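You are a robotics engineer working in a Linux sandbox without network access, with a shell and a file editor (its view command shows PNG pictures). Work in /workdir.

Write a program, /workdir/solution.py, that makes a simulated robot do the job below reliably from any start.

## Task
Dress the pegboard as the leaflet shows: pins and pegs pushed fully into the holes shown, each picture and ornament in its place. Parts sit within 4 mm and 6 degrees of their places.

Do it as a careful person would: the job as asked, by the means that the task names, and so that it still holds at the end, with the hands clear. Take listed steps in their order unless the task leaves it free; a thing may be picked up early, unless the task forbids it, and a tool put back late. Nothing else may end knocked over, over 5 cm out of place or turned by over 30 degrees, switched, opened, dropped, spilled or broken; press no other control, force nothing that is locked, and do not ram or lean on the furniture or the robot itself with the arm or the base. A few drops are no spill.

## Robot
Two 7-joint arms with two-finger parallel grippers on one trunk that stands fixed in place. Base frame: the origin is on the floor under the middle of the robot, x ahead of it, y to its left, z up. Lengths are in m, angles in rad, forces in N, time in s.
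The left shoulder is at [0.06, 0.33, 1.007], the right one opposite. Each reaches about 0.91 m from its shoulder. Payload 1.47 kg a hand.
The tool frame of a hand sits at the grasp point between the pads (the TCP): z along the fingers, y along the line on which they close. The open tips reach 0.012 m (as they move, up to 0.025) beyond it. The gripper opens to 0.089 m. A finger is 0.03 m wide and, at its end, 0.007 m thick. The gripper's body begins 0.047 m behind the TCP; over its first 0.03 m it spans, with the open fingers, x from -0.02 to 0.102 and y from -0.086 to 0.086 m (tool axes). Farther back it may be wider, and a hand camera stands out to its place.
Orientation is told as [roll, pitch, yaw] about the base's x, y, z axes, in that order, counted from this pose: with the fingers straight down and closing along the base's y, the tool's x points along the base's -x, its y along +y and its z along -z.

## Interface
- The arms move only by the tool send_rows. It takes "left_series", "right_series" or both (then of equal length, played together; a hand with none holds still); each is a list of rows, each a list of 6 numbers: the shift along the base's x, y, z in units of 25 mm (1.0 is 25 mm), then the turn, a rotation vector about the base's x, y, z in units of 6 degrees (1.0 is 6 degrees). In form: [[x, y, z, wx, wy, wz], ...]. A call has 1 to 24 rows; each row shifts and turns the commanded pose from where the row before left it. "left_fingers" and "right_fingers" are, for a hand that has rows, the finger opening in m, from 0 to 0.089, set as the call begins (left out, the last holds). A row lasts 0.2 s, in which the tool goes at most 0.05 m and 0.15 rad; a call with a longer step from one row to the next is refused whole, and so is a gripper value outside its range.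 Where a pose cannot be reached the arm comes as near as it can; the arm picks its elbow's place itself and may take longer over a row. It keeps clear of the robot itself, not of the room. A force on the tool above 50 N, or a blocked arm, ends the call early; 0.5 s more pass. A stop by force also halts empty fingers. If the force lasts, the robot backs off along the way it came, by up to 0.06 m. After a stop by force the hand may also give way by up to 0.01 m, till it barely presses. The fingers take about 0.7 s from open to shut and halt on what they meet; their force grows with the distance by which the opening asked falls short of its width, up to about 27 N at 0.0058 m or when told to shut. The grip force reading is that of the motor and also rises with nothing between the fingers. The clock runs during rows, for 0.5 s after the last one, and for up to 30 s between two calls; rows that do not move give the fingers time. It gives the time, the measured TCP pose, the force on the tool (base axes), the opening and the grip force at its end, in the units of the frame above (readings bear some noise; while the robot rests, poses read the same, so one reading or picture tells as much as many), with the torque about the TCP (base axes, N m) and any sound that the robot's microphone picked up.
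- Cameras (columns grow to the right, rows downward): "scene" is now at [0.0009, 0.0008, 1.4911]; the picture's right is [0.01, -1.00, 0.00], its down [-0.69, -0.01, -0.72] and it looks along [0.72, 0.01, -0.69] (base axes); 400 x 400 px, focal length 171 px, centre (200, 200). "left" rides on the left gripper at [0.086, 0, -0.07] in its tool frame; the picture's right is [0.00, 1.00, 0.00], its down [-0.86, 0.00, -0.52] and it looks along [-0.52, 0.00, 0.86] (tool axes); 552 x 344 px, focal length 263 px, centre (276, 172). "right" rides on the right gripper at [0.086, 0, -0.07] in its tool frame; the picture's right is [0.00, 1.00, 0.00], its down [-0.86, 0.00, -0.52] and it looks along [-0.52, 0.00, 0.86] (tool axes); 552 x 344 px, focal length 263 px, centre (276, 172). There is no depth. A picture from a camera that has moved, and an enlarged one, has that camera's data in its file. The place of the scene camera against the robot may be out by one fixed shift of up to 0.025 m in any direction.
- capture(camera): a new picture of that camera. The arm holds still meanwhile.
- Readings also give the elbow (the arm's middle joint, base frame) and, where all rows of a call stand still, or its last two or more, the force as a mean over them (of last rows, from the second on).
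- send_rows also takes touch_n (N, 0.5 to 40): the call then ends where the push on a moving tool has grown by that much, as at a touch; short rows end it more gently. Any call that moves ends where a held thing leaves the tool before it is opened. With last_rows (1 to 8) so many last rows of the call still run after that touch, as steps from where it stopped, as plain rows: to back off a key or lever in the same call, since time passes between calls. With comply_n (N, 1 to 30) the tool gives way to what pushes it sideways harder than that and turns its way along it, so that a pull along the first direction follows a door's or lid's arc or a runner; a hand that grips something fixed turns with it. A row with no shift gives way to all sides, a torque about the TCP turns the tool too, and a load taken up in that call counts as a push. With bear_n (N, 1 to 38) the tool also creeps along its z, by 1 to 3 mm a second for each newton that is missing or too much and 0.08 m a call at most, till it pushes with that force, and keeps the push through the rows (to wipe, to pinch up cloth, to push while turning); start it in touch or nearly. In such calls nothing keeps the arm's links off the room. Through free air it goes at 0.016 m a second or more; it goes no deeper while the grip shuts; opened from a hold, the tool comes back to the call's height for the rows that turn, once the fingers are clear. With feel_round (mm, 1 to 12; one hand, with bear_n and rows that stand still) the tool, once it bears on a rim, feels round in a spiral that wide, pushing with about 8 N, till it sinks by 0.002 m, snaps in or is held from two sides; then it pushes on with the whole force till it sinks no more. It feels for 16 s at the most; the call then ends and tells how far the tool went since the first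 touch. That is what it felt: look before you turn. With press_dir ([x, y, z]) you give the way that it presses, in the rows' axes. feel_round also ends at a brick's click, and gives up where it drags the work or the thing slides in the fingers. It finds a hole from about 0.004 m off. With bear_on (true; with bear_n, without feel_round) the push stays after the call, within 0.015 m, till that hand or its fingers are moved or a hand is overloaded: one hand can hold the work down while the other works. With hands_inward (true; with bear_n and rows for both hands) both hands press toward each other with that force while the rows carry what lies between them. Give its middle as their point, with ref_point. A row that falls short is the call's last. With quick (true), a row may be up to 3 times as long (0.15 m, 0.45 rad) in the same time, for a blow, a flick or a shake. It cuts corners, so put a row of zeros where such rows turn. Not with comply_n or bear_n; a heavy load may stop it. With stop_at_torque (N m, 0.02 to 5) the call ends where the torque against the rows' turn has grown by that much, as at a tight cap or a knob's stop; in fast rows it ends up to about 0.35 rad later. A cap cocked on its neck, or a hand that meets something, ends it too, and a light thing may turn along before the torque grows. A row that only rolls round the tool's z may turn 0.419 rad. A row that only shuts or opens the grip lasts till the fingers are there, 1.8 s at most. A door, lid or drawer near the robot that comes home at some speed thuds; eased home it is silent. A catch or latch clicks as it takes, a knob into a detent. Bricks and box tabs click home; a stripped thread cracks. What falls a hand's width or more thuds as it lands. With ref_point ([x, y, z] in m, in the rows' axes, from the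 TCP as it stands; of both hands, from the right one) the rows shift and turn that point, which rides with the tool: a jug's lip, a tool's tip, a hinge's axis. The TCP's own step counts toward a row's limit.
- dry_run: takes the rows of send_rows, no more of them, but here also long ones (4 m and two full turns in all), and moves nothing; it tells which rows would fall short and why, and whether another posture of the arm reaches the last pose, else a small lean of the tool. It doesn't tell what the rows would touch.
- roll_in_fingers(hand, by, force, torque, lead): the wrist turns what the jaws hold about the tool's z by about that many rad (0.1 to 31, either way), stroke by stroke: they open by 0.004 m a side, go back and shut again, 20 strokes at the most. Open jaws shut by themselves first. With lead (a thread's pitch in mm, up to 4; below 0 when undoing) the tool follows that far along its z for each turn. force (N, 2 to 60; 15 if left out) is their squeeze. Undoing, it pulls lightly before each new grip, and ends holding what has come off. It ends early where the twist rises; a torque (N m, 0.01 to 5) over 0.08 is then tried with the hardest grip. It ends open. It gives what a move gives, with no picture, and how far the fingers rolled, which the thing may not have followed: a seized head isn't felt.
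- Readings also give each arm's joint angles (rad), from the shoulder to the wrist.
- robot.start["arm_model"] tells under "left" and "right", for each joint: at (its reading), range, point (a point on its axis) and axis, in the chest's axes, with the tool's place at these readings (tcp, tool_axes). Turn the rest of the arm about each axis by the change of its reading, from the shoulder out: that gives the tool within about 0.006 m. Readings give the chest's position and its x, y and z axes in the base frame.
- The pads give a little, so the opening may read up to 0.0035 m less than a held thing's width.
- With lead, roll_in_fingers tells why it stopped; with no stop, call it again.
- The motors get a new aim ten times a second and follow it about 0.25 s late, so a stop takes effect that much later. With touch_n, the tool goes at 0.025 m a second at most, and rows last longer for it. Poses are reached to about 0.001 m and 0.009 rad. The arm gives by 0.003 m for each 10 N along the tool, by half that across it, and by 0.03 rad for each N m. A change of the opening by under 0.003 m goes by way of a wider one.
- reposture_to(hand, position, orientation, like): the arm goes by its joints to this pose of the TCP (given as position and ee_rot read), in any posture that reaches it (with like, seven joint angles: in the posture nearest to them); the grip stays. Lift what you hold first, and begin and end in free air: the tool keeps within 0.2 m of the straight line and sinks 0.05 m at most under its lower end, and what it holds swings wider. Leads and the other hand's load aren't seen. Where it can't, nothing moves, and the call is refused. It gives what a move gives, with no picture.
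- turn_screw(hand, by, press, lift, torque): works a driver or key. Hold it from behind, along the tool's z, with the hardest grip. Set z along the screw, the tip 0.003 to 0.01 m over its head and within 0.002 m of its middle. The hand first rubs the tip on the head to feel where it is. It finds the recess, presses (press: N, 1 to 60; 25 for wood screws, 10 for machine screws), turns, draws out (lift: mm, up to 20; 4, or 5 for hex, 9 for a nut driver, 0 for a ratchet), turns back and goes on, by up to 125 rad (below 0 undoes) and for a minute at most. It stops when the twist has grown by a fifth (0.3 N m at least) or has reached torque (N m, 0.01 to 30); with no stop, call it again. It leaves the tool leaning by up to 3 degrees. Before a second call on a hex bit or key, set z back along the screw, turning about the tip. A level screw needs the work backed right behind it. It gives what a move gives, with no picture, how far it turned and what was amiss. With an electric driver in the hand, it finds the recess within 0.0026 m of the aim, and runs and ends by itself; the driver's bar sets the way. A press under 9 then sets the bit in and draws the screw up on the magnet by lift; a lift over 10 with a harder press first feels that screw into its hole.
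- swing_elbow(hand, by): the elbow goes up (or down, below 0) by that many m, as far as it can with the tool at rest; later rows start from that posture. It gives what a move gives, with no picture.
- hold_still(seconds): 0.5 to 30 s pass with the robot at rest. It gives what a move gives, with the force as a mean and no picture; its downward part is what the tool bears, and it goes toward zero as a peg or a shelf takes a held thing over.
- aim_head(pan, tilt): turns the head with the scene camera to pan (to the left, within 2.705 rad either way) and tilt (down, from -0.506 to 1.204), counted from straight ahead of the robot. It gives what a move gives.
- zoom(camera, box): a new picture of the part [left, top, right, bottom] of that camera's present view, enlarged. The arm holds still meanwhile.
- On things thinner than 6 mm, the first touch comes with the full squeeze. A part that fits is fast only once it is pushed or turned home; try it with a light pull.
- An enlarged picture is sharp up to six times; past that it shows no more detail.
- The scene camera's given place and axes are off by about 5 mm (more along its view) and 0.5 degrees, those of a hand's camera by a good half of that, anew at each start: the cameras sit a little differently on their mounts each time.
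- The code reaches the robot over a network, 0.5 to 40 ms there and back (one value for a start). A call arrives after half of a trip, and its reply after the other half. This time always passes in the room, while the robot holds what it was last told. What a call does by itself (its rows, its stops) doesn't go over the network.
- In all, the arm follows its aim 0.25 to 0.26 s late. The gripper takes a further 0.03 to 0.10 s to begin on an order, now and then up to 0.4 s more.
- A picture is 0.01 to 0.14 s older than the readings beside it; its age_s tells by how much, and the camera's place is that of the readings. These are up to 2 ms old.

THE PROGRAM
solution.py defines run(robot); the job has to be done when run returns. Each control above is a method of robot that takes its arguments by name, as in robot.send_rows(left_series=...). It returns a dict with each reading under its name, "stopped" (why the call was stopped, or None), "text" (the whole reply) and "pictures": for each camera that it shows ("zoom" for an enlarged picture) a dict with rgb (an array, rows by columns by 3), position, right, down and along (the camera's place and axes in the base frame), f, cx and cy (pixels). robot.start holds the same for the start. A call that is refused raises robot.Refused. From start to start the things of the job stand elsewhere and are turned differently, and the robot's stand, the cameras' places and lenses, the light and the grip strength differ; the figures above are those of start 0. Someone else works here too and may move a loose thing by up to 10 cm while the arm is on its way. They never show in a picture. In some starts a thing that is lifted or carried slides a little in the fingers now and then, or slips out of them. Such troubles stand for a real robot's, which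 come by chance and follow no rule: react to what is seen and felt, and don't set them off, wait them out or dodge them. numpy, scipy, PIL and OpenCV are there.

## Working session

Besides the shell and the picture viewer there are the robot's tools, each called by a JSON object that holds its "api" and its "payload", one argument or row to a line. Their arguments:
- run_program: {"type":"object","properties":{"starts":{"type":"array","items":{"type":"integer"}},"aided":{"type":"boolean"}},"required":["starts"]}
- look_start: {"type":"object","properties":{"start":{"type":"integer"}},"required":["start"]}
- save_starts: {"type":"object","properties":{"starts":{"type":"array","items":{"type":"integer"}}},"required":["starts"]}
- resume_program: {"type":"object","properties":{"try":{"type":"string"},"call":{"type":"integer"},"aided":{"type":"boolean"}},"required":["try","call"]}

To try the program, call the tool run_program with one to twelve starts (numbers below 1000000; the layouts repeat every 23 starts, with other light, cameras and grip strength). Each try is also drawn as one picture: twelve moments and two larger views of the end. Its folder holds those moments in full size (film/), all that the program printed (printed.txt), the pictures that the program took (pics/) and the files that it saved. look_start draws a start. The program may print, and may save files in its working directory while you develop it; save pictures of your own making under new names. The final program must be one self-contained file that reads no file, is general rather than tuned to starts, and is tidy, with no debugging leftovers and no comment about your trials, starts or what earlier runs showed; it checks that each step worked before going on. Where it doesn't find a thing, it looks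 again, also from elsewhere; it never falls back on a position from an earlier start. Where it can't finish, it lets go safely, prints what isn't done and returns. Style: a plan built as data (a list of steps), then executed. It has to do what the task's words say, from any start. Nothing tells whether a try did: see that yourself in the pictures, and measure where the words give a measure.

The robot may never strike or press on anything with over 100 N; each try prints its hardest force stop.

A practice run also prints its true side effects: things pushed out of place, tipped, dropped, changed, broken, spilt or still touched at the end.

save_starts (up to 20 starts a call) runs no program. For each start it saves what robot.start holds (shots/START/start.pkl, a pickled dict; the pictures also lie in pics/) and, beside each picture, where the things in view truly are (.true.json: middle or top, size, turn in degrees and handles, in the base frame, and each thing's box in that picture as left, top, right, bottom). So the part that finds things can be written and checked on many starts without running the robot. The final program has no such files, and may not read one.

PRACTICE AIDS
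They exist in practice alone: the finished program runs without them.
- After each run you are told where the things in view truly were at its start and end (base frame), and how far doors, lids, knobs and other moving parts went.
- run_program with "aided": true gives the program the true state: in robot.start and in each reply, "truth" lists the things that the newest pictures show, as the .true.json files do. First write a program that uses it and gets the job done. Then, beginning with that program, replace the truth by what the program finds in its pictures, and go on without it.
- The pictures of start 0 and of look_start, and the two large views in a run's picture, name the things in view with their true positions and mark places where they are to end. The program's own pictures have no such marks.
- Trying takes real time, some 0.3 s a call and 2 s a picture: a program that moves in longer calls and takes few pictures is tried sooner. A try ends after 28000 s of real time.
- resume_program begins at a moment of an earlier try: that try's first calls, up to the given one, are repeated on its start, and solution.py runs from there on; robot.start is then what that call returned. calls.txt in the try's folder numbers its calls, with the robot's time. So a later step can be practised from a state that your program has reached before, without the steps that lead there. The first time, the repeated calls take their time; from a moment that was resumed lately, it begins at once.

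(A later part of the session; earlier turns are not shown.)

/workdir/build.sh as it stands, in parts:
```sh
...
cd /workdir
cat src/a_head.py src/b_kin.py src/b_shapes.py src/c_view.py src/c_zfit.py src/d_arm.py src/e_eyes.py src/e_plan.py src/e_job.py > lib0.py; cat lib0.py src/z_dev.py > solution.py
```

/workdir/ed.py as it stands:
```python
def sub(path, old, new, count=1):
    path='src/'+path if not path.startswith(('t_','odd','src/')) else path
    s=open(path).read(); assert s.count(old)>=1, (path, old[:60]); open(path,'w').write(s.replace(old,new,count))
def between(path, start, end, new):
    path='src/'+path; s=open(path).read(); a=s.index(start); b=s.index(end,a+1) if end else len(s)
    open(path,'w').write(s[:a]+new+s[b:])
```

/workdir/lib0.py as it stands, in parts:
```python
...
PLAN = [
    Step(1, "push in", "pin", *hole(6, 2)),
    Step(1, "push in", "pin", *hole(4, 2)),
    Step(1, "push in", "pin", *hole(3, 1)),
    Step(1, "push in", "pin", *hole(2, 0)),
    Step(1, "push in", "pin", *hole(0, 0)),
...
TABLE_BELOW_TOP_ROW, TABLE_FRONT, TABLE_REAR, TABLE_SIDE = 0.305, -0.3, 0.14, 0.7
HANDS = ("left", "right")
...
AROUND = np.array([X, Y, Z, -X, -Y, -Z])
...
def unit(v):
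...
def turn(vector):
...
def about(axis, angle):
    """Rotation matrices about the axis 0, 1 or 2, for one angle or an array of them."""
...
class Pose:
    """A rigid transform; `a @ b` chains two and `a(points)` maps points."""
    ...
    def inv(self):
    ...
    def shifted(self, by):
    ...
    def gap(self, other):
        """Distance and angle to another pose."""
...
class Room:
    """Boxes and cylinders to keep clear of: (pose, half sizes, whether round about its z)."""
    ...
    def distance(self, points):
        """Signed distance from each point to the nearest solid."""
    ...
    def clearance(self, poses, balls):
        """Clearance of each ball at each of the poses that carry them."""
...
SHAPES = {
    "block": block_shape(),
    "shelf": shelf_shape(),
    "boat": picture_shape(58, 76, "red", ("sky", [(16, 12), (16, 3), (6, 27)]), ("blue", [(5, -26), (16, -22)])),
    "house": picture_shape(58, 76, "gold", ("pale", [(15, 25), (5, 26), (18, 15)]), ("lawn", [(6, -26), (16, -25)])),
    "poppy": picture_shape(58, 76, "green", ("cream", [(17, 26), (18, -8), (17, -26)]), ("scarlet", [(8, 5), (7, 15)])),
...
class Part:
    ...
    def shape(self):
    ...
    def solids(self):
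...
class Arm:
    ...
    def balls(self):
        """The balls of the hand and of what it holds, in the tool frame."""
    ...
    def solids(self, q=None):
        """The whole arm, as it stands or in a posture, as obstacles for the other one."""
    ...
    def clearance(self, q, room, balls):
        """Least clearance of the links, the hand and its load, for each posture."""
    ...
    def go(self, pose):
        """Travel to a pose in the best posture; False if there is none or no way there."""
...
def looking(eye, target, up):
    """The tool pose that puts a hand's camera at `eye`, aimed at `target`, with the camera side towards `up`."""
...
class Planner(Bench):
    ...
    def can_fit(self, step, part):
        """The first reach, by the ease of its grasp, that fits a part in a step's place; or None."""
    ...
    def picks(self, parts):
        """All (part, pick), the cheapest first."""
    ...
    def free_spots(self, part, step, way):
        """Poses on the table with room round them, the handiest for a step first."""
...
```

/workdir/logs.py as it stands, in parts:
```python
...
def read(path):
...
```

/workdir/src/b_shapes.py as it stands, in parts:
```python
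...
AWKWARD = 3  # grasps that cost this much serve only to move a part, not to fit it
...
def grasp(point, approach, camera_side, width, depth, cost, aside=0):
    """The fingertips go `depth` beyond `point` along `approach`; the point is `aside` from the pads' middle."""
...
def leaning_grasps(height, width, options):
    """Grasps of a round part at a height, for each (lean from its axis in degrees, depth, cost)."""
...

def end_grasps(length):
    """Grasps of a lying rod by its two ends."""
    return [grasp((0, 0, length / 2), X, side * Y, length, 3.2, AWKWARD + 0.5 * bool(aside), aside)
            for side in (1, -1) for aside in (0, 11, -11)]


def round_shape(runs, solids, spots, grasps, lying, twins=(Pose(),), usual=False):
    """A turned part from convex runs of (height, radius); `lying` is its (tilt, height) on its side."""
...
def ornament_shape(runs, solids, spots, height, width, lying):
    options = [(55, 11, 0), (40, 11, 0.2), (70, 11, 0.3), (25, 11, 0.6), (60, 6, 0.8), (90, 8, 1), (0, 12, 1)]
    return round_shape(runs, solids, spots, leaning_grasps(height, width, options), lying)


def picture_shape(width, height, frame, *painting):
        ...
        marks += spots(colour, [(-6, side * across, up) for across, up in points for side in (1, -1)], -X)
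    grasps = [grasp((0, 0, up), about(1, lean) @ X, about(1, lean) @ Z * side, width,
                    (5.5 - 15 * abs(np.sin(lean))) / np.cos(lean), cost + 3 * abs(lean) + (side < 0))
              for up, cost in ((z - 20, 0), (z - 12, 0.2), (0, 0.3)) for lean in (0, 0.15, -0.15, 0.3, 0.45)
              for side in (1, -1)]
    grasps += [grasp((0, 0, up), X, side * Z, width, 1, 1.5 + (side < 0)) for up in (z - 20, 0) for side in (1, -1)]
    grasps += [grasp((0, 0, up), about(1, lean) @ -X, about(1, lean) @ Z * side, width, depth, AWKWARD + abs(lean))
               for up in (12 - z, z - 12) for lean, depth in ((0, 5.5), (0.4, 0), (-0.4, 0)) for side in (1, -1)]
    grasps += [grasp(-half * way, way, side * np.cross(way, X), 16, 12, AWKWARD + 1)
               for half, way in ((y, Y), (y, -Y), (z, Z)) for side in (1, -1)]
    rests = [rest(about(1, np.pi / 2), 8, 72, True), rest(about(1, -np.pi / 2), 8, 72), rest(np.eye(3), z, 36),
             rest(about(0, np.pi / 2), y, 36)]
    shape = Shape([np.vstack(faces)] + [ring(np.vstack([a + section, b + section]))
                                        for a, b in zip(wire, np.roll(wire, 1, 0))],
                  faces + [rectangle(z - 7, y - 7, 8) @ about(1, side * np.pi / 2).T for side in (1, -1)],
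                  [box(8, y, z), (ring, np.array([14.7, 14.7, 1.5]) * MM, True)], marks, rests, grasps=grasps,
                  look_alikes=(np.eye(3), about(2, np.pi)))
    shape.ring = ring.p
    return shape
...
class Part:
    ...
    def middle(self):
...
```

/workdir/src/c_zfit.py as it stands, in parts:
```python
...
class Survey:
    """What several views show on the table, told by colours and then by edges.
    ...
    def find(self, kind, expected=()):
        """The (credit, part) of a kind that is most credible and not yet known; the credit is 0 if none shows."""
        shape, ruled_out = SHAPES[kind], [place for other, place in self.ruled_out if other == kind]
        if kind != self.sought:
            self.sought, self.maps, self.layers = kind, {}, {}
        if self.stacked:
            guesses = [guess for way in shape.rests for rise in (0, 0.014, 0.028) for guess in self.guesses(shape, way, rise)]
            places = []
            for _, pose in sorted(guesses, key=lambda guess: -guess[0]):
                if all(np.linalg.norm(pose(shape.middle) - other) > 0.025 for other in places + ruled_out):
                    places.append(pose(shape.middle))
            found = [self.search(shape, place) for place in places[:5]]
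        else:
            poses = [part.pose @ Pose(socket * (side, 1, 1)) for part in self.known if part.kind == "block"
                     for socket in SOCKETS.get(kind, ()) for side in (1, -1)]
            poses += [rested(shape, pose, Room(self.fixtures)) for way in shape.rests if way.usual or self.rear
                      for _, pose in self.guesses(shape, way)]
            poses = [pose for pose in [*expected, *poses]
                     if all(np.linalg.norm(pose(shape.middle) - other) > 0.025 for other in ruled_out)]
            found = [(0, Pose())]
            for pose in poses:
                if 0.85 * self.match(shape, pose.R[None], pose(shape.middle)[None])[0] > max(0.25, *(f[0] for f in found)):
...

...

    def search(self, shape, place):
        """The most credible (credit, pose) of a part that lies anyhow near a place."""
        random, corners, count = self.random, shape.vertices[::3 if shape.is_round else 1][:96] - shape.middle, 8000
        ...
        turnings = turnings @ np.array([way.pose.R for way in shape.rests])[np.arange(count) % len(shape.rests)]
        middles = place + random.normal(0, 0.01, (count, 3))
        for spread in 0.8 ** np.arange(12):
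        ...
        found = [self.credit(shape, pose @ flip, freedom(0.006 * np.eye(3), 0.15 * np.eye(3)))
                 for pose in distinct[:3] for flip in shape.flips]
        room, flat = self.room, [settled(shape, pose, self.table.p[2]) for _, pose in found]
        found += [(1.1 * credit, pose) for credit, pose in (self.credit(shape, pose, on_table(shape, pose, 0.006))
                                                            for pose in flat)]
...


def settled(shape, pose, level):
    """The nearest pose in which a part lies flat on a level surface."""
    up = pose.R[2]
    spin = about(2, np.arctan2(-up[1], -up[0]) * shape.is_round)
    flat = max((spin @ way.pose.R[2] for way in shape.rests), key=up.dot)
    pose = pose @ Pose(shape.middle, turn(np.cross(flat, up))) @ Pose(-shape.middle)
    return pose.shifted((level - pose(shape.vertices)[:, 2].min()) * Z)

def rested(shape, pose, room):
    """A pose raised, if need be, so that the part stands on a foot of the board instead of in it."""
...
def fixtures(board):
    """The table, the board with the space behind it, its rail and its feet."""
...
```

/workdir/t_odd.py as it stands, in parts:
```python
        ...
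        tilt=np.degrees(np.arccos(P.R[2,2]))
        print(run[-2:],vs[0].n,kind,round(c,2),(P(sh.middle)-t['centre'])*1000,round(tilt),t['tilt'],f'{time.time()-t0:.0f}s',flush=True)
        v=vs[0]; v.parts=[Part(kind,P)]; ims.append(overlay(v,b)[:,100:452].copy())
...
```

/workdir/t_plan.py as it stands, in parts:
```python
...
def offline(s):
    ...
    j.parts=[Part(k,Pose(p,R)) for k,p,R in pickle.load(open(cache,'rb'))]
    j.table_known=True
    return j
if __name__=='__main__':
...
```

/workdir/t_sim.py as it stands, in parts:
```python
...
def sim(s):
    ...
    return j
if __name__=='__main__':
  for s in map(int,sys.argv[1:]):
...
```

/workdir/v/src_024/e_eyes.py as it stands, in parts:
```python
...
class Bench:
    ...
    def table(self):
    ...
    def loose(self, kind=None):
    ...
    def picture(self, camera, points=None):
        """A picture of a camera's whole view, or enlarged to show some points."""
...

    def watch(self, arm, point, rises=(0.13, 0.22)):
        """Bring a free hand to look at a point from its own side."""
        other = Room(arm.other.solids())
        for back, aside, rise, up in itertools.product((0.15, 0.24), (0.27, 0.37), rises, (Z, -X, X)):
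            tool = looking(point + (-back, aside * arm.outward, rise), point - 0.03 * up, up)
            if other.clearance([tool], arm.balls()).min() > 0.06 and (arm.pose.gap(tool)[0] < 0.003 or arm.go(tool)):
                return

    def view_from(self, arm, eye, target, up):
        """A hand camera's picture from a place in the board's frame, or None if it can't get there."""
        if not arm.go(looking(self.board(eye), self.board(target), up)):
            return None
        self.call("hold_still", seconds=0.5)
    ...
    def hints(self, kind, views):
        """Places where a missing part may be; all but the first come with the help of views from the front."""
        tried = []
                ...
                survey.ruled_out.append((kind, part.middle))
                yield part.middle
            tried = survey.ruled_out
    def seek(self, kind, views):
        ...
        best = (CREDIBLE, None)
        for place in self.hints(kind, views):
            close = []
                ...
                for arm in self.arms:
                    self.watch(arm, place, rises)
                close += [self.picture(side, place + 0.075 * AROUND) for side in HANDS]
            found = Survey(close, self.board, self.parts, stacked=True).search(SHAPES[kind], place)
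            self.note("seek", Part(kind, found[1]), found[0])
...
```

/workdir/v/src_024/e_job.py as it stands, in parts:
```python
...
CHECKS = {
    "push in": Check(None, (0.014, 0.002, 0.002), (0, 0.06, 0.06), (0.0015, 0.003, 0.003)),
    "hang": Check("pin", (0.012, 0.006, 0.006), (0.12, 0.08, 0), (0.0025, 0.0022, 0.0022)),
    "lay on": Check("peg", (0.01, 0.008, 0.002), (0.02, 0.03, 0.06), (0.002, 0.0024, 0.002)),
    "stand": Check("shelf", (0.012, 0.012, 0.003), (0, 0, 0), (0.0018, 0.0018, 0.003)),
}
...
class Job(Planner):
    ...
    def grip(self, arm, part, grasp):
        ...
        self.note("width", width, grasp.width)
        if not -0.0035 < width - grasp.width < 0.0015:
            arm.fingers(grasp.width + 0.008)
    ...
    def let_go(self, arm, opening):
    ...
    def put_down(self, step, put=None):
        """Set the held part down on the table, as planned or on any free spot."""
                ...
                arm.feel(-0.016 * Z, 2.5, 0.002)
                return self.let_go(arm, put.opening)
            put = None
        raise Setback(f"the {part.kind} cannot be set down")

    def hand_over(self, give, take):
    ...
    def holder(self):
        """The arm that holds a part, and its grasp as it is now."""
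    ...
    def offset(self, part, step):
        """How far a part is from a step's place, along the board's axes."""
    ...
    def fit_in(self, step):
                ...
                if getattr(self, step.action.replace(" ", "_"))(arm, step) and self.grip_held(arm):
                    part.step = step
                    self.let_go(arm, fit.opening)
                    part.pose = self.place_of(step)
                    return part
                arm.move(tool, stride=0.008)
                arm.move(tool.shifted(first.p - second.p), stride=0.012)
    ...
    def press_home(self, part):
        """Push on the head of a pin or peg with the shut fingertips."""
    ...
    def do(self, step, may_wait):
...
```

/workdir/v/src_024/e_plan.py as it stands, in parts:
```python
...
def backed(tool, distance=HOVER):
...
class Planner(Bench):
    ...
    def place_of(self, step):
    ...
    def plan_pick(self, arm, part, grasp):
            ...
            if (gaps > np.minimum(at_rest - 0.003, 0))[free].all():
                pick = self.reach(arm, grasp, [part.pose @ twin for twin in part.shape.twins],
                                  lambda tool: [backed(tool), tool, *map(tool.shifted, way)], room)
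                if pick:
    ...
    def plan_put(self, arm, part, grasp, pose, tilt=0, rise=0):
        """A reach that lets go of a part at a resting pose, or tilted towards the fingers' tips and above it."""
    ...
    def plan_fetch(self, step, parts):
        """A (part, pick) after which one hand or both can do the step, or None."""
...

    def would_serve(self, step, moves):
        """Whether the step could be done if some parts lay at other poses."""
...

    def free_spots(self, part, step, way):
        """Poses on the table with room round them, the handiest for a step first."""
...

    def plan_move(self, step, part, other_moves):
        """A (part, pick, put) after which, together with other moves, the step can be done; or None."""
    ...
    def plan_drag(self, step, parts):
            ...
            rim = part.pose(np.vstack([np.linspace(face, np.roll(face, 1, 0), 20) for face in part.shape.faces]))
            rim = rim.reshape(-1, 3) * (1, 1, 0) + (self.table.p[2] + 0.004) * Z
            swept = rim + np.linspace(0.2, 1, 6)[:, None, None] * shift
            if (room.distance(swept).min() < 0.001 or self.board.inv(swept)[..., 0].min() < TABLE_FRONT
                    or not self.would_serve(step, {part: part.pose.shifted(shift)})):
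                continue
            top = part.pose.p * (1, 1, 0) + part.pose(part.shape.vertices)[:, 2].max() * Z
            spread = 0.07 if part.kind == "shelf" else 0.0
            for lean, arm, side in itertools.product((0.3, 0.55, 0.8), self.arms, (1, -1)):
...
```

```bash
cd /workdir && cat > /tmp/e4.py <<'EOF'
from ed import *
sub('c_zfit.py','''            places = []
            for _, pose in sorted(guesses, key=lambda guess: -guess[0]):
                if all(np.linalg.norm(pose(shape.middle) - other) > 0.025 for other in places + ruled_out):
                    places.append(pose(shape.middle))
            found = [self.search(shape, place) for place in places[:5]]
''','''            found = []
            for _, pose in sorted(guesses, key=lambda guess: -guess[0]):
                if len(found) < 5 and all(np.linalg.norm(pose(shape.middle) - other) > 0.025 for other in ruled_out):
                    ruled_out.append(pose(shape.middle))
                    found.append(self.search(shape, pose))
''')
sub('c_zfit.py','''    def search(self, shape, place):
        """The most credible (credit, pose) of a part that lies anyhow near a place."""''','''    def search(self, shape, guess):
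        """The most credible (credit, pose) of a part that lies anyhow near a guessed pose."""''')
sub('c_zfit.py','middles = place + random.normal','middles = guess(shape.middle) + random.normal')
sub('c_zfit.py','''for pose in distinct[:3] for flip in shape.flips]
        room, flat = self.room, [settled(shape, pose, self.table.p[2]) for _, pose in found]
''','''for pose in [guess, *distinct[:3]] for flip in shape.flips]
        room = self.room
        flat = [rested(shape, settled(shape, pose, self.table.p[2]), Room(self.fixtures)) for _, pose in found]
''')
sub('c_zfit.py','''def settled(shape, pose, level):
    """The nearest pose in which a part lies flat on a level surface."""
    up = pose.R[2]
    spin = about(2, np.arctan2(-up[1], -up[0]) * shape.is_round)
    flat = max((spin @ way.pose.R[2] for way in shape.rests), key=up.dot)
    pose = pose @ Pose(shape.middle, turn(np.cross(flat, up))) @ Pose(-shape.middle)
''','''def rolled(shape, pose):
    """The pose of a round part that leans, rolled about its axis so that its x points down as in its rests."""
    up = pose.R[2]
    return pose @ Pose(R=about(2, np.arctan2(-up[1], -up[0]))) if shape.is_round and abs(up[2]) < 0.99 else pose


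def settled(shape, pose, level):
    """The nearest pose in which a part lies flat on a level surface."""
    pose = rolled(shape, pose)
    for _ in range(2):
        flat = max((way.pose.R[2] for way in shape.rests), key=pose.R[2].dot)
        pose = pose @ Pose(shape.middle, turn(np.cross(flat, pose.R[2]))) @ Pose(-shape.middle)
''')
sub('e_plan.py','[part.pose @ twin for twin in part.shape.twins],\n                                  lambda tool: [backed(tool), tool, *map','[rolled(part.shape, part.pose) @ twin for twin in part.shape.twins],\n                                  lambda tool: [backed(tool), tool, *map')
sub('e_eyes.py','''                yield part.middle''','''                yield part''')
sub('e_eyes.py','''        for place in self.hints(kind, views):''','''        for hint in self.hints(kind, views):''')
sub('e_eyes.py','''self.watch(arm, place, rises)
                close += [self.picture(side, place + 0.075 * AROUND) for side in HANDS]
            found = Survey(close, self.board, self.parts, stacked=True).search(SHAPES[kind], place)''','''self.watch(arm, hint.middle, rises)
                close += [self.picture(side, hint.middle + 0.075 * AROUND) for side in HANDS]
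            found = Survey(close, self.board, self.parts, stacked=True).search(hint.shape, hint.pose)''')
sub('e_eyes.py','"""Places where a missing part may be; all but the first come with the help of views from the front."""','"""Guesses at a missing part; all but the first come with the help of views from the front."""')
between('e_eyes.py','    def watch(','    def view_from','''    def watch(self, arm, point, rises=(0.13, 0.22)):
        """Bring a free hand to look at a point from its own side, and across the plane in which a held part slides."""
        other, eyes = Room(arm.other.solids()), list(itertools.product((-0.15, -0.24), (0.27, 0.37), rises))
        eyes = list(np.array(eyes + [(-0.15, 0.12, 0.28), (-0.15, 0.3, 0.02)]) * (1, arm.outward, 1))
        if arm.other.load:
            eyes.sort(key=lambda eye: -min(abs(unit(eye) @ arm.other.pose.R[:, 1]), 0.45))
        for eye, up in itertools.product(eyes, (Z, -X, X)):
            tool = looking(point + eye, point - 0.03 * up, up)
            if other.clearance([tool], arm.balls()).min() > 0.06 and (arm.pose.gap(tool)[0] < 0.003 or arm.go(tool)):
                return

''')
sub('e_job.py','''                return self.let_go(arm, put.opening)
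''','''                self.let_go(arm, put.opening)
                part.pose = settled(part.shape, part.pose, self.table.p[2])
                return
''')
sub('e_job.py','''                    part.step = step
                    self.let_go(arm, fit.opening)
                    part.pose = self.place_of(step)
                    return part
''','''                    part.step, short = step, self.offset(part, step)[0] < -CHECKS[step.action].limits[0]
                    self.let_go(arm, fit.opening)
                    part.pose = self.place_of(step)
                    if short and step.action == "push in":
                        self.press_home(part)
                    return part
''')
EOF
python /tmp/e4.py && ./build.sh && sed -i 's/S.search(sh,np.array(t\[.centre.\])+(0.006,-0.006,0.004))/S.search(sh,Pose(np.array(t["centre"])+(0.006,-0.006,0.004)-sh.middle))/' t_odd.py && cat > t_mc.py <<'EOF'
"""Monte-Carlo: a part dropped anywhere; can the job go on?  t_mc.py kinds count seed"""
from t_sim import *
import t_top
np.set_printoptions(precision=2,suppress=True)
def scene(seed,kind):
    rng=np.random.default_rng(seed); s=int(rng.choice([0,1,3,4,5,7,8,9,10,11,2])); j=sim(s)
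    steps=[st for st in PLAN if st.kind==kind]; step=steps[rng.integers(len(steps))]
    for st in PLAN[:PLAN.index(step)]:
        p=j.loose(st.kind)
        if p: p=max(p,key=lambda p:p.has_toppled); p.step=st; p.pose=j.place_of(st)
    later=[st for st in steps if PLAN.index(st)>PLAN.index(step)]
    for st in later:
        p=j.loose(kind); p=max(p,key=lambda p:p.has_toppled); p.step=st; p.pose=j.place_of(st)
    part=j.loose(kind)[0]; home=j.table.inv(part.middle); sh=part.shape
    room=Room(fixtures(j.board)[1:3]+[so for o in j.parts if o is not part for so in o.solids()])
    for _ in range(1000):
        near=rng.random()<0.5
        c=np.array([-0.04,step.y]) if near else home[:2]; c=c+rng.normal(0,0.035 if not sh.is_round else 0.06,2)
        way=sh.rests[1] if sh.is_round else sh.rests[rng.choice(len(sh.rests),p=[.45,.3,.2,.05] if len(sh.rests)==4 else [.5,.4,.1])]
        yaw=rng.uniform(0,2*np.pi) if sh.is_round else rng.normal(0,0.5)+(np.pi if way is sh.rests[1] and kind!='shelf' else 0)*0
        pose=j.table@Pose((*c,0),about(2,yaw))@way.pose.shifted(-way.pose(sh.middle)*(1,1,0))
        pose=rested(sh,pose,Room(fixtures(j.board)))
        pts=pose(sh.vertices); feet=Room(fixtures(j.board)[3:])
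        dense=np.vstack([np.linspace(a,b,8) for a,b in zip(pts,pts[::-1])])
        if c[0]>-0.28 and abs(c[1])<0.55 and j.table.inv(pts)[:,0].max()<-0.004 and room.distance(dense).min()>0 and feet.distance(dense).min()>-0.0005: break
    part.pose=pose; return j,step,part,s,sh.rests.index(way)
def attempt(j,step):
    for _ in range(2):
        try:
            j.do(step,False); return True
        except Setback as e:
            j.tags.append(f'[{e}]')
            if j.holder()[0]:
                try: j.put_down(step)
                except Setback as e: j.tags.append(f'[{e}]'); return False
            else: return False
    return False
if __name__=='__main__':
    for seed in range(int(sys.argv[3]),int(sys.argv[3])+int(sys.argv[2])):
        for kind in sys.argv[1].split(','):
            if kind=='pic': kind=['pear','house','fern','boat','poppy'][seed%5]
            if kind=='orn': kind=['vase','candle','cactus','jar'][seed%4]
            j,step,part,s,w=scene(seed,kind); t0=time.time(); L=j.table.inv@part.pose; m=L(part.shape.middle)
            ok=attempt(j,step)
            print('ok  ' if ok else 'FAIL',kind,seed,'L',s,'way',w,(m[:2]*1000).round(),L.R[:2,2],f'{time.time()-t0:.0f}s',*j.tags,flush=True)
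EOF
export OMP_NUM_THREADS=1; (timeout 560 python t_mc.py pin,peg 40 0 > v/mc1.txt 2>&1 &) ; timeout 560 python t_mc.py pic,orn,shelf 40 0 > v/mc2.txt 2>&1; cat v/mc1.txt v/mc2.txt | sed 's/  */ /g; s/\[ /[/g; s/ \]/]/g' | cut -c1-150
```

```text
ok pin 0 L 11 way 1 [-47. -85.] [0.98 0.18] 7s MEET:pin
ok peg 0 L 11 way 1 [-80. 86.] [-0.75 -0.66] 13s MEET:peg
ok pin 1 L 7 way 1 [-204. -526.] [-0.38 0.92] 1s
ok peg 1 L 7 way 1 [-72. 100.] [-0.95 -0.31] 13s MEET:peg
ok pin 2 L 11 way 1 [-92. -102.] [-0.16 0.99] 25s SHIFT:pin MEET:pin
ok peg 2 L 11 way 1 [-54. 14.] [0.81 0.59] 31s SHIFT:candle MEET:peg
ok pin 3 L 10 way 1 [-161. -209.] [-0.1 -0.99] 8s MEET:pin
ok peg 3 L 10 way 1 [-161. -209.] [-0.1 -1.] 1s
ok pin 4 L 9 way 1 [-106. -4.] [-0.78 -0.62] 1s
ok peg 4 L 9 way 1 [-108. -274.] [-0.78 -0.62] 11s MEET:peg
ok pin 5 L 9 way 1 [-73. 148.] [0.95 0.3] 39s SHIFT:pin MEET:pin
ok peg 5 L 9 way 1 [-73. 148.] [0.95 0.3] 1s
ok pin 6 L 5 way 1 [-121. -200.] [0.46 -0.88] 1s
ok peg 6 L 5 way 1 [-157. -374.] [0.79 -0.61] 11s MEET:peg
ok pin 7 L 2 way 1 [-96. -187.] [-0.31 0.95] 1s
ok peg 7 L 2 way 1 [-116. 81.] [0.97 0.22] 12s MEET:peg
ok pin 8 L 9 way 1 [-97. -11.] [0.78 0.62] 9s MEET:pin
ok peg 8 L 9 way 1 [-79. -28.] [-0.04 1.] 47s SHIFT:peg MEET:peg
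ok pin 9 L 5 way 1 [-139. 234.] [-0.21 -0.98] 24s SHIFT:pin MEET:pin
ok peg 9 L 5 way 1 [-139. 234.] [-0.21 -0.98] 16s SHIFT:peg
ok pin 10 L 10 way 1 [-65. 256.] [-0.5 0.86] 1s
ok peg 10 L 10 way 1 [-65. 256.] [-0.5 0.86] 1s
ok pin 11 L 1 way 1 [-86. -192.] [0.67 -0.74] 1s
ok peg 11 L 1 way 1 [-151. -260.] [-0.46 -0.89] 1s
ok pin 12 L 8 way 1 [-49. -80.] [0.99 0.13] 5s MEET:pin
ok peg 12 L 8 way 1 [-128. -323.] [-0.59 0.81] 1s
ok pin 13 L 11 way 1 [-87. 87.] [0.01 1.] 1s
ok peg 13 L 11 way 1 [-87. 87.] [0.01 1.] 2s
ok pin 14 L 1 way 1 [-134. 20.] [-0.63 -0.78] 1s
ok peg 14 L 1 way 1 [-134. 20.] [-0.63 -0.78] 1s
FAIL pin 15 L 2 way 1 [-166. -190.] [-0.9 -0.43] 7s [no way to take a pin to its place]
ok peg 15 L 2 way 1 [-53. 75.] [-0.88 0.47] 13s MEET:peg
ok pin 16 L 7 way 1 [-216. -503.] [0.97 -0.26] 1s
ok peg 16 L 7 way 1 [-164. -214.] [-0.79 0.61] 10s MEET:peg
ok pin 17 L 10 way 1 [-72. 119.] [0.22 0.98] 8s MEET:pin
ok peg 17 L 10 way 1 [-72. 119.] [0.22 0.98] 2s
ok pin 18 L 11 way 1 [-72. -124.] [0.7 0.71] 18s SHIFT:pin MEET:pin
ok peg 18 L 11 way 1 [-52. -16.] [0.99 -0.11] 31s SHIFT:candle MEET:peg
ok pin 19 L 8 way 1 [-269. -157.] [-0.37 0.93] 28s SHIFT:pin MEET:pin
ok peg 19 L 8 way 1 [-136. -400.] [-0.38 0.93] 5s SHIFT:candle
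FAIL pin 20 L 11 way 1 [-67. -79.] [-0.98 0.2] 15s [no way to take a pin to its place]
ok peg 20 L 11 way 1 [-44. -13.] [0.09 1.] 87s SHIFT:shelf SHIFT:candle MEET:peg
ok pin 21 L 4 way 1 [-75. -324.] [1. -0.05] 7s MEET:pin
ok peg 21 L 4 way 1 [-101. 272.] [-0.93 0.36] 2s
ok pin 22 L 10 way 1 [-178. -497.] [0.77 0.64] 1s
ok peg 22 L 10 way 1 [-137. -288.] [0.95 0.32] 1s
ok pin 23 L 0 way 1 [-251. -533.] [-0.57 -0.82] 1s
ok pear 0 L 11 way 2 [-18. 4.] [0. 0.] 4s SHIFT:candle
ok vase 0 L 11 way 1 [-99. 376.] [0.62 -0.77] 1s
ok shelf 0 L 11 way 2 [-101. -95.] [0.95 -0.31] 0s
ok house 1 L 7 way 0 [-200. 102.] [0.98 0.22] 0s
ok candle 1 L 7 way 1 [-80. -416.] [-0.38 0.93] 1s
ok shelf 1 L 7 way 0 [-204. -106.] [0. 0.] 3s MEET:shelf
ok fern 2 L 11 way 0 [-193. 334.] [0.91 0.41] 1s
ok cactus 2 L 11 way 1 [-65. -231.] [-0.8 -0.58] 1s
FAIL shelf 2 L 11 way 0 [-52. 102.] [0. 0.] 3s [no way to take a shelf to its place]
ok boat 3 L 10 way 1 [-126. 415.] [-0.98 0.19] 4s MEET:boat
ok jar 3 L 10 way 1 [-161. -189.] [-0.1 -1.] 1s
FAIL shelf 3 L 10 way 0 [-48. 100.] [0. 0.] 3s [no way to take a shelf to its place]
ok poppy 4 L 9 way 1 [-108. 273.] [-1. 0.] 4s MEET:poppy
ok vase 4 L 9 way 1 [-186. 211.] [0.97 -0.19] 1s
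ok shelf 4 L 9 way 1 [-206. -61.] [0. -0.] 4s MEET:shelf
ok pear 5 L 9 way 0 [-207. 71.] [1. 0.05] 1s
ok candle 5 L 9 way 1 [-53. -437.] [0.94 0.33] 7s SHIFT:candle
ok shelf 5 L 9 way 0 [-273. -69.] [0. 0.] 3s MEET:shelf
ok house 6 L 5 way 2 [-164. 166.] [0. 0.] 1s
ok cactus 6 L 5 way 1 [-193. -93.] [-0.45 -0.88] 0s
ok shelf 6 L 5 way 1 [-186. -52.] [0. 0.] 3s MEET:shelf
ok fern 7 L 2 way 0 [-84. 204.] [1. -0.09] 3s SHIFT:jar
ok jar 7 L 2 way 1 [-90. 346.] [0.29 -0.96] 10s SHIFT:jar
ok shelf 7 L 2 way 2 [-240. -143.] [0.61 -0.8] 1s
ok boat 8 L 9 way 2 [-276. 452.] [0. 0.] 1s
ok vase 8 L 9 way 1 [-178. 55.] [0.67 -0.72] 1s
ok shelf 8 L 9 way 0 [-229. -117.] [0. 0.] 5s MEET:shelf
ok poppy 9 L 5 way 1 [-98. -172.] [-0.97 0.22] 3s MEET:poppy
ok candle 9 L 5 way 1 [-139. 124.] [-0.21 -0.98] 1s
ok shelf 9 L 5 way 0 [-229. -76.] [0. 0.] 3s MEET:shelf
FAIL pear 10 L 10 way 3 [-198. 77.] [-0.37 -0.93] 107s [no way to take a pear to its place]
ok cactus 10 L 10 way 1 [-87. -69.] [-0.98 -0.08] 0s
ok shelf 10 L 10 way 2 [-196. -89.] [0.93 -0.37] 0s
ok house 11 L 1 way 0 [-194. 139.] [0.97 0.23] 0s
ok jar 11 L 1 way 1 [-66. 337.] [0.95 -0.32] 5s SHIFT:jar
ok shelf 11 L 1 way 0 [-228. -93.] [0. 0.] 3s MEET:shelf
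ok fern 12 L 8 way 0 [-136. 353.] [0.82 -0.57] 0s
FAIL vase 12 L 8 way 1 [-78. 96.] [0.78 -0.6] 6s [no way to take a vase to its place]
ok shelf 12 L 8 way 0 [-198. -43.] [0. 0.] 3s MEET:shelf
ok boat 13 L 11 way 0 [-154. 432.] [0.98 0.19] 0s
FAIL candle 13 L 11 way 1 [-44. -61.] [0.87 0.49] 10s [no way to take a candle to its place]
ok shelf 13 L 11 way 2 [-133. -88.] [0.98 0.21] 0s
ok poppy 14 L 1 way 1 [-95. -297.] [-0.81 -0.58] 12s SHIFT:poppy MEET:poppy
ok cactus 14 L 1 way 1 [-134. -260.] [-0.62 -0.76] 1s
FAIL shelf 14 L 1 way 1 [-95. -232.] [0. 0.] 2s [no way to take a shelf to its place]
ok pear 15 L 2 way 0 [-204. 71.] [0.99 0.11] 0s
ok jar 15 L 2 way 1 [-180. 210.] [-0.9 -0.43] 0s
ok shelf 15 L 2 way 0 [-86. -77.] [0. 0.] 4s MEET:shelf
ok house 16 L 7 way 2 [-171. 167.] [0. 0.] 1s
FAIL vase 16 L 7 way 1 [-74. 489.] [0.95 -0.25] 3s [no way to take a vase to its place]
ok shelf 16 L 7 way 1 [-175. -41.] [0. -0.] 3s MEET:shelf
ok fern 17 L 10 way 0 [-111. 260.] [0.97 -0.23] 1s
ok candle 17 L 10 way 1 [-72. 9.] [0.22 0.98] 2s
FAIL shelf 17 L 10 way 0 [-59. -174.] [0. 0.] 4s [no way to take a shelf to its place]
FAIL boat 18 L 11 way 3 [-164. 391.] [0.45 -0.9] 111s [no way to take a boat to its place]
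ok cactus 18 L 11 way 1 [-192. 460.] [0.97 -0.19] 1s
ok shelf 18 L 11 way 2 [-110. -109.] [0.9 0.45] 1s
ok poppy 19 L 8 way 0 [-195. 222.] [0.75 -0.66] 7s SHIFT:poppy
ok jar 19 L 8 way 1 [-94. 470.] [-0.84 0.54] 9s SHIFT:jar
ok shelf 19 L 8 way 0 [-209. -90.] [0. 0.] 3s MEET:shelf
ok pear 20 L 11 way 0 [-227. 54.] [0.76 -0.65] 1s
ok vase 20 L 11 way 1 [-95. 121.] [-0.34 -0.92] 1s
FAIL shelf 20 L 11 way 0 [-72. 95.] [0. 0.] 3s [no way to take a shelf to its place]
ok house 21 L 4 way 2 [-273. 101.] [0. 0.] 1s
ok candle 21 L 4 way 1 [-137. -165.] [-0.68 -0.73] 1s
ok shelf 21 L 4 way 1 [-197. 1.] [0. -0.] 3s MEET:shelf
ok fern 22 L 10 way 1 [-86. 173.] [-0.7 0.72] 17s SHIFT:fern MEET:fern
ok cactus 22 L 10 way 1 [-118. -122.] [-0.95 0.25] 0s
ok shelf 22 L 10 way 1 [-182. -118.] [0. 0.] 4s MEET:shelf
ok boat 23 L 0 way 1 [-224. 369.] [-0.49 0.87] 4s MEET:boat
ok jar 23 L 0 way 1 [-75. -189.] [-0.97 -0.25] 1s
ok shelf 23 L 0 way 0 [-51. -77.] [0. 0.] 9s DRAG:shelf MEET:shelf
ok poppy 24 L 5 way 1 [-81. -202.] [-0.99 0.11] 3s MEET:poppy
FAIL vase 24 L 5 way 1 [-61. 457.] [0.97 0.19] 3s [no way to take a vase to its place]
FAIL shelf 24 L 5 way 1 [-81. 123.] [0. -0.] 3s [no way to take a shelf to its place]
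ok pear 25 L 7 way 0 [-229. 58.] [1. -0.01] 2s SHIFT:shelf
FAIL candle 25 L 7 way 1 [-72. -52.] [1. 0.01] 8s [no way to take a candle to its place]
ok shelf 25 L 7 way 0 [-235. 18.] [0. 0.] 3s MEET:shelf
ok house 26 L 11 way 2 [-260. 82.] [0. 0.] 1s
ok cactus 26 L 11 way 1 [-236. 509.] [-0.93 -0.33] 0s
ok shelf 26 L 11 way 0 [-144. -22.] [0. 0.] 3s MEET:shelf
ok fern 27 L 0 way 0 [-104. 190.] [0.47 -0.88] 1s
ok jar 27 L 0 way 1 [-33. 387.] [-0.27 0.96] 1s
ok shelf 27 L 0 way 0 [-104. -135.] [0. 0.] 8s DRAG:shelf MEET:shelf
ok boat 28 L 9 way 0 [-236. 446.] [0.89 0.45] 0s
FAIL vase 28 L 9 way 1 [-110. 45.] [0.94 0.31] 10s [no way to take a vase to its place]
ok shelf 28 L 9 way 0 [-272. -102.] [0. 0.] 3s MEET:shelf
ok poppy 29 L 2 way 0 [-210. 238.] [0.99 -0.11] 1s
FAIL candle 29 L 2 way 1 [-34. 4.] [0.69 0.73] 7s [no way to take a candle to its place]
ok shelf 29 L 2 way 0 [-230. -82.] [0. 0.] 3s MEET:shelf
```

```bash
cd /workdir && pgrep -af t_mc; cat > /tmp/e5.py <<'EOF'
from ed import *
sub('b_shapes.py','''    options = [(55, 11, 0), (40, 11, 0.2), (70, 11, 0.3), (25, 11, 0.6), (60, 6, 0.8), (90, 8, 1), (0, 12, 1)]
''','''    options = [(55, 11, 0), (40, 11, 0.2), (70, 11, 0.3), (25, 11, 0.6), (60, 6, 0.8), (90, 8, 1), (0, 12, 1),
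               (115, 6, AWKWARD), (135, 5, AWKWARD), (150, 5, AWKWARD)]
''')
sub('b_shapes.py','''    grasps += [grasp(-half * way, way, side * np.cross(way, X), 16, 12, AWKWARD + 1)
               for half, way in ((y, Y), (y, -Y), (z, Z)) for side in (1, -1)]
''','''    grasps += [grasp(point, way, side * np.cross(way, X), 16, 12, AWKWARD + 1) for side in (1, -1)
               for point, way in (((0, -y, 8 - z), Y), ((0, y, 8 - z), -Y), ((0, 0, -z), Z))]
''')
sub('e_plan.py','''            rim = rim.reshape(-1, 3) * (1, 1, 0) + (self.table.p[2] + 0.004) * Z
            swept = rim + np.linspace(0.2, 1, 6)[:, None, None] * shift
''','''            swept = rim.reshape(-1, 3) + 0.004 * Z + np.linspace(0.2, 1, 6)[:, None, None] * shift
''')
s=open('t_mc.py').read()
a=s.index("        pose=rested(sh,pose"); b=s.index("    part.pose=pose; return")
s=s[:a]+'''        V=sh.bodies[0] if not sh.is_round else sh.vertices[::3]
        dense=np.vstack([np.linspace(a,b,12) for a in V[::1 if not sh.is_round else 4][:24] for b in V[::1 if not sh.is_round else 5][:24]])
        L=j.table.inv(pose(dense)); mid=j.table.inv(pose(sh.middle))
        if c[0]<-0.28 or abs(c[1])>0.55 or j.table.inv(pose(sh.vertices))[:,0].max()>-0.004: continue
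        h=0.006*((abs(abs(L[:,1])-0.19)<0.02)&(L[:,0]>-0.133))
        if (h>L[:,2]).any():
            if sh.is_round and way is sh.rests[1] and rng.random()<0.7: continue
            r=linprog([1,0,0],A_ub=-np.c_[np.ones(len(L)),(L-mid)[:,:2]],b_ub=L[:,2]-h,bounds=[(None,None),(-.3,.3),(-.3,.3)]).x
            pose=j.table@Pose(mid+r[0]*Z,turn([r[2],-r[1],0]))@(j.table.inv@pose).shifted(-mid)
        if room.distance(pose(dense)).min()>0: break
'''+s[b:]
s=s.replace("import t_top\n","import t_top\nfrom scipy.optimize import linprog\n")
s=s.replace("print('ok  ' if ok else 'FAIL',kind","ok and 'V' not in os.environ or print('ok  ' if ok else 'FAIL',kind").replace("            ok=attempt(j,step)\n","            ok=attempt(j,step); print(kind[:2],end='+' if ok else '-',file=sys.stderr,flush=True)\n")
open('t_mc.py','w').write(s)
EOF
python /tmp/e5.py && ./build.sh; export OMP_NUM_THREADS=1; (timeout 540 python t_mc.py shelf,orn 60 0 > v/mc1.txt 2>v/mc1.err &) ; timeout 545 python t_mc.py pic,pin 60 10 > v/mc2.txt 2>v/mc2.err; cat v/mc1.err; echo; cat v/mc2.err; echo; cat v/mc1.txt v/mc2.txt | sed 's/  */ /g; s/\[ /[/g; s/ \]/]/g' | cut -c1-150
```

```text
sh+va+sh+ca+sh+ca+sh+ja+sh+va+sh+ca+sh+ca+sh+ja+sh+va-sh+ca+sh+ca+sh+ja+sh+va+sh+ca+sh+ca+sh+ja+sh+va+sh+ca+sh+ca+sh+ja+sh+va+sh+ca+sh+ca+sh+ja+sh-va+sh+ca+sh+ca+sh+ja+sh+va+sh+ca+sh+ca+sh+ja+sh+va+sh+ca-sh+ca+sh+ja+sh-va+sh+ca+sh+ca-sh+ja+sh+va+sh+ca+sh+ca+sh+ja+sh+va+sh+ca+sh+ca+
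pe+pi+ho+pi+fe+pi+bo+pi+po+pi+pe+pi-ho+pi+fe+pi+bo+pi-po+pi+pe+pi-ho+pi+fe+pi+bo+pi+po+pi+pe+pi+ho+pi+fe+pi+bo+pi+po+pi+pe+pi+ho+pi-fe+pi+bo+pi+po+pi+
FAIL vase 8 L 9 way 1 [-43. 227.] [0.39 0.88] 3s [no way to take a vase to its place]
FAIL shelf 24 L 5 way 1 [-81. 123.] [0. 0.04] 50s [no way to take a shelf to its place]
FAIL candle 33 L 11 way 1 [-46. 122.] [0.3 0.96] 5s [no way to take a candle to its place]
FAIL shelf 36 L 5 way 1 [-49. 122.] [-0. 0.04] 39s [no way to take a shelf to its place]
FAIL cactus 38 L 3 way 1 [-35. -7.] [-0.09 -0.98] 7s [no way to take a cactus to its place]
FAIL pin 15 L 2 way 1 [-32. -221.] [0.99 -0.15] 10s [no way to take a pin to its place]
FAIL pin 18 L 11 way 1 [-47. -22.] [-0.79 0.61] 53s [no way to take a pin to its place]
FAIL pin 20 L 11 way 1 [-49. -10.] [-0.12 0.99] 47s [no way to take a pin to its place]
FAIL pin 31 L 8 way 1 [-43. 156.] [-0.46 -0.88] 54s [no way to take a pin to its place]
```

```bash
cd /workdir && cat > t_mcd.py <<'EOF'
from t_mc import *
ims=[]
for a in sys.argv[1:]:
    kind,seed=a.split(':'); j,step,part,s,w=scene(int(seed),kind); P=j.picks([part])
    print(a,'fit',bool(j.can_fit(step,part)),'picks',len(P),[(k.arm.side[0],k.grasp.cost,round(k.grasp.width*1e3),round(k.cost,1)) for _,k in P[:8]],'spots',len(j.free_spots(part,step,part.shape.rests[w])))
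    ims.append(t_top.top(j)[:300])
cv2.imwrite('v/a.png',cv2.resize(np.vstack(ims),None,fx=0.8,fy=0.8,interpolation=cv2.INTER_AREA))
EOF
OMP_NUM_THREADS=1 python t_mcd.py pin:15 pin:18 pin:20 pin:31 shelf:24 candle:33 | sed 's/np.float64//g'
```

```text
pin:15 fit True picks 0 [] spots 126
pin:18 fit True picks 0 [] spots 93
pin:20 fit True picks 0 [] spots 93
pin:31 fit True picks 0 [] spots 98
shelf:24 fit True picks 0 [] spots 59
candle:33 fit True picks 0 [] spots 355
```

View /workdir/v/a.png

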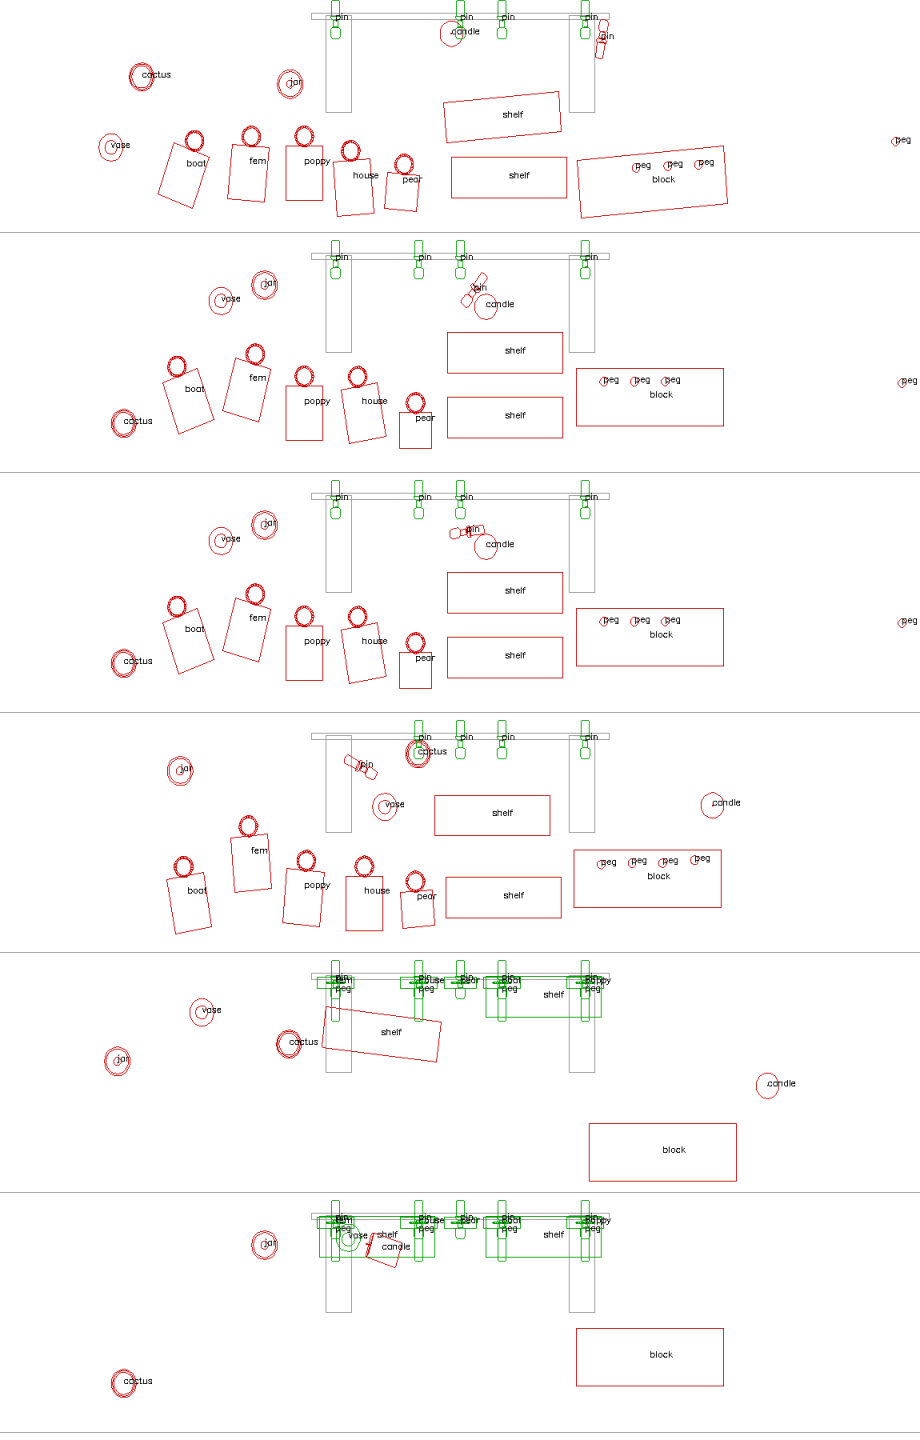

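```bash
cd /workdir && cat > /tmp/e6.py <<'EOF'
from ed import *
between('e_plan.py','    def would_serve(','    def free_spots','''    def prospect(self, step, moves):
        """With some parts at other poses: 2 if the step could be done, 1 if its part could be moved first, else 0."""
        real, parts = {part: part.pose for part in moves}, self.loose(step.kind)
        for part, pose in moves.items():
            part.pose = pose
        level = 2 if self.plan_fetch(step, parts) else int(bool(self.can_fit(step, parts[0]) and self.picks(parts)))
        for part, pose in real.items():
            part.pose = pose
        return level

''')
between('e_plan.py','    def plan_move(','            top = part.pose.p','''    def plan_move(self, step, part, other_moves, prospect):
        """A (part, pick, put) that, together with other moves, betters a step's prospect; or None."""
        picks = [pick for _, pick in self.picks([part])[:8]]
        way = max(part.shape.rests, key=lambda way: way.pose.R[2] @ rolled(part.shape, part.pose).R[2])
        for pose in self.free_spots(part, step, way)[:24] if picks else []:
            puts = ((pick, self.plan_put(pick.arm, part, pick.grasp, pose)) for pick in picks)
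            pick, put = next((pair for pair in puts if pair[1]), (None, None))
            if put and self.prospect(step, {**other_moves, part: pose}) > prospect:
                return part, pick, put
        return None

    def plan_shift(self, step, parts):
        """A move of one of a step's parts to where it can be used from, or None."""
        moves = (self.plan_move(step, part, {}, 1) for part in parts)
        return next(filter(None, moves), None) if self.can_fit(step, parts[0]) else None

    def plan_clearing(self, step, parts):
        """A move of another loose part that is in a step's way, or None."""
        spots = [part.middle for part in parts] if self.can_fit(step, parts[0]) else [self.place_of(step).p]
        others = [other for other in self.loose() if other.shape.grasps and other not in parts]
        gone, prospect = {}, self.prospect(step, {})
        for other in sorted(others, key=lambda other: Room(other.solids()).distance(np.array(spots)).min())[:5]:
            gone[other] = other.pose.shifted(-Z)
            if self.prospect(step, gone) > prospect:
                return self.plan_move(step, other, gone, prospect)
        return None

    def plan_drag(self, step, parts):
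        """A (part, reach, shift) that slides a lying part, by fingertips on top, to where it can be gripped."""
        parts = [part for part in parts if (part.has_toppled or not part.shape.is_round) and self.can_fit(step, part)]
        shifts = [self.board.R @ (x, y, 0) for x in (0, -0.03, -0.05, -0.07, -0.09, 0.03)
                  for y in (0, 0.03, -0.03, 0.06, -0.06)]
        prospect = self.prospect(step, {})
        for shift, part in itertools.product(sorted(shifts, key=np.linalg.norm)[1:], parts):
            room = self.room(without=part)
            rim = part.pose(np.vstack([np.linspace(face, np.roll(face, 1, 0), 20) for face in part.shape.faces]))
            swept = rim.reshape(-1, 3) + 0.004 * Z + np.linspace(0, 1, 7)[:, None, None] * shift
            gaps = room.distance(swept).min(1)
            if (gaps[1:].min() < min(0.001, gaps[0] - 0.001) or self.board.inv(swept)[..., 0].min() < TABLE_FRONT
                    or self.prospect(step, {part: part.pose.shifted(shift)}) <= prospect):
                continue
''')
sub('e_plan.py','''            top = part.pose.p * (1, 1, 0) + part.pose(part.shape.vertices)[:, 2].max() * Z
''','''            top = (part.middle if part.shape.is_round else part.pose.p) * (1, 1, 0)
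            top[2] = part.pose(part.shape.vertices)[:, 2].max()
''')
sub('b_shapes.py','''def end_grasps(length):
    """Grasps of a lying rod by its two ends."""
    return [grasp((0, 0, length / 2), X, side * Y, length, 3.2, AWKWARD + 0.5 * bool(aside), aside)
''','''def end_grasps(length, depth=3.2):
    """Grasps of a lying round part by its two ends."""
    return [grasp((0, 0, length / 2), X, side * Y, length, depth, AWKWARD + 0.5 * bool(aside), aside)
''')
sub('b_shapes.py','''    return round_shape(runs, solids, spots, leaning_grasps(height, width, options), lying)''','''    length = max(z for run in runs for z, radius in run if radius > 0.5)
    return round_shape(runs, solids, spots, leaning_grasps(height, width, options) + end_grasps(length, 8), lying)''')
sub('e_job.py','''        if not -0.0035 < width - grasp.width < 0.0015:''','''        if not -0.0035 < width - grasp.width < (0.0015 if grasp.cost < AWKWARD else 0.0055):''')
s=open('t_plan.py').read()
s=s.replace("    j.table_known=True\n    return j","    j.parts=[p for p in j.parts if abs(p.middle[1])<0.62]\n    j.table_known=True\n    return j"); open('t_plan.py','w').write(s)
s=open('t_mc.py').read()
s=s.replace("    for seed in range(int(sys.argv[3]),int(sys.argv[3])+int(sys.argv[2])):\n        for kind in sys.argv[1].split(','):\n","    todo=[(a.split(':')[0],int(a.split(':')[1])) for a in sys.argv[1:]] if ':' in sys.argv[1] else [(k,s) for s in range(int(sys.argv[3]),int(sys.argv[3])+int(sys.argv[2])) for k in sys.argv[1].split(',')]\n    for kind,seed in todo:\n        if 1:\n"); open('t_mc.py','w').write(s)
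EOF
python /tmp/e6.py && ./build.sh; export OMP_NUM_THREADS=1 V=1; (timeout 540 python t_mc.py vase:8 shelf:24 candle:33 shelf:36 cactus:38 > v/mc1.txt 2>v/mc1.err &) ; timeout 545 python t_mc.py pin:15 pin:18 pin:20 pin:31 > v/mc2.txt 2>v/mc2.err; sleep 20; cat v/mc1.err; echo; cat v/mc2.err; echo; cat v/mc1.txt v/mc2.txt | sed 's/  */ /g; s/\[ /[/g; s/ \]/]/g' | cut -c1-150
```

```text
va+sh+ca+sh+ca+
pi+pi+pi+pi+
ok vase 8 L 9 way 1 [-43. 227.] [0.39 0.88] 5s SHIFT:vase
ok shelf 24 L 5 way 1 [-81. 123.] [0. 0.04] 24s DRAG:shelf SHIFT:shelf MEET:shelf
ok candle 33 L 11 way 1 [-46. 122.] [0.3 0.96] 7s MEET:candle
ok shelf 36 L 5 way 1 [-49. 122.] [-0. 0.04] 21s DRAG:shelf SHIFT:shelf MEET:shelf
ok cactus 38 L 3 way 1 [-35. -7.] [-0.09 -0.98] 9s MEET:cactus
ok pin 15 L 2 way 1 [-32. -221.] [0.99 -0.15] 31s DRAG:pin MEET:pin
ok pin 18 L 11 way 1 [-47. -22.] [-0.79 0.61] 50s SHIFT:candle SHIFT:pin MEET:pin
ok pin 20 L 11 way 1 [-49. -10.] [-0.12 0.99] 43s SHIFT:candle SHIFT:pin MEET:pin
ok pin 31 L 8 way 1 [-43. 156.] [-0.46 -0.88] 46s SHIFT:vase SHIFT:pin MEET:pin
```

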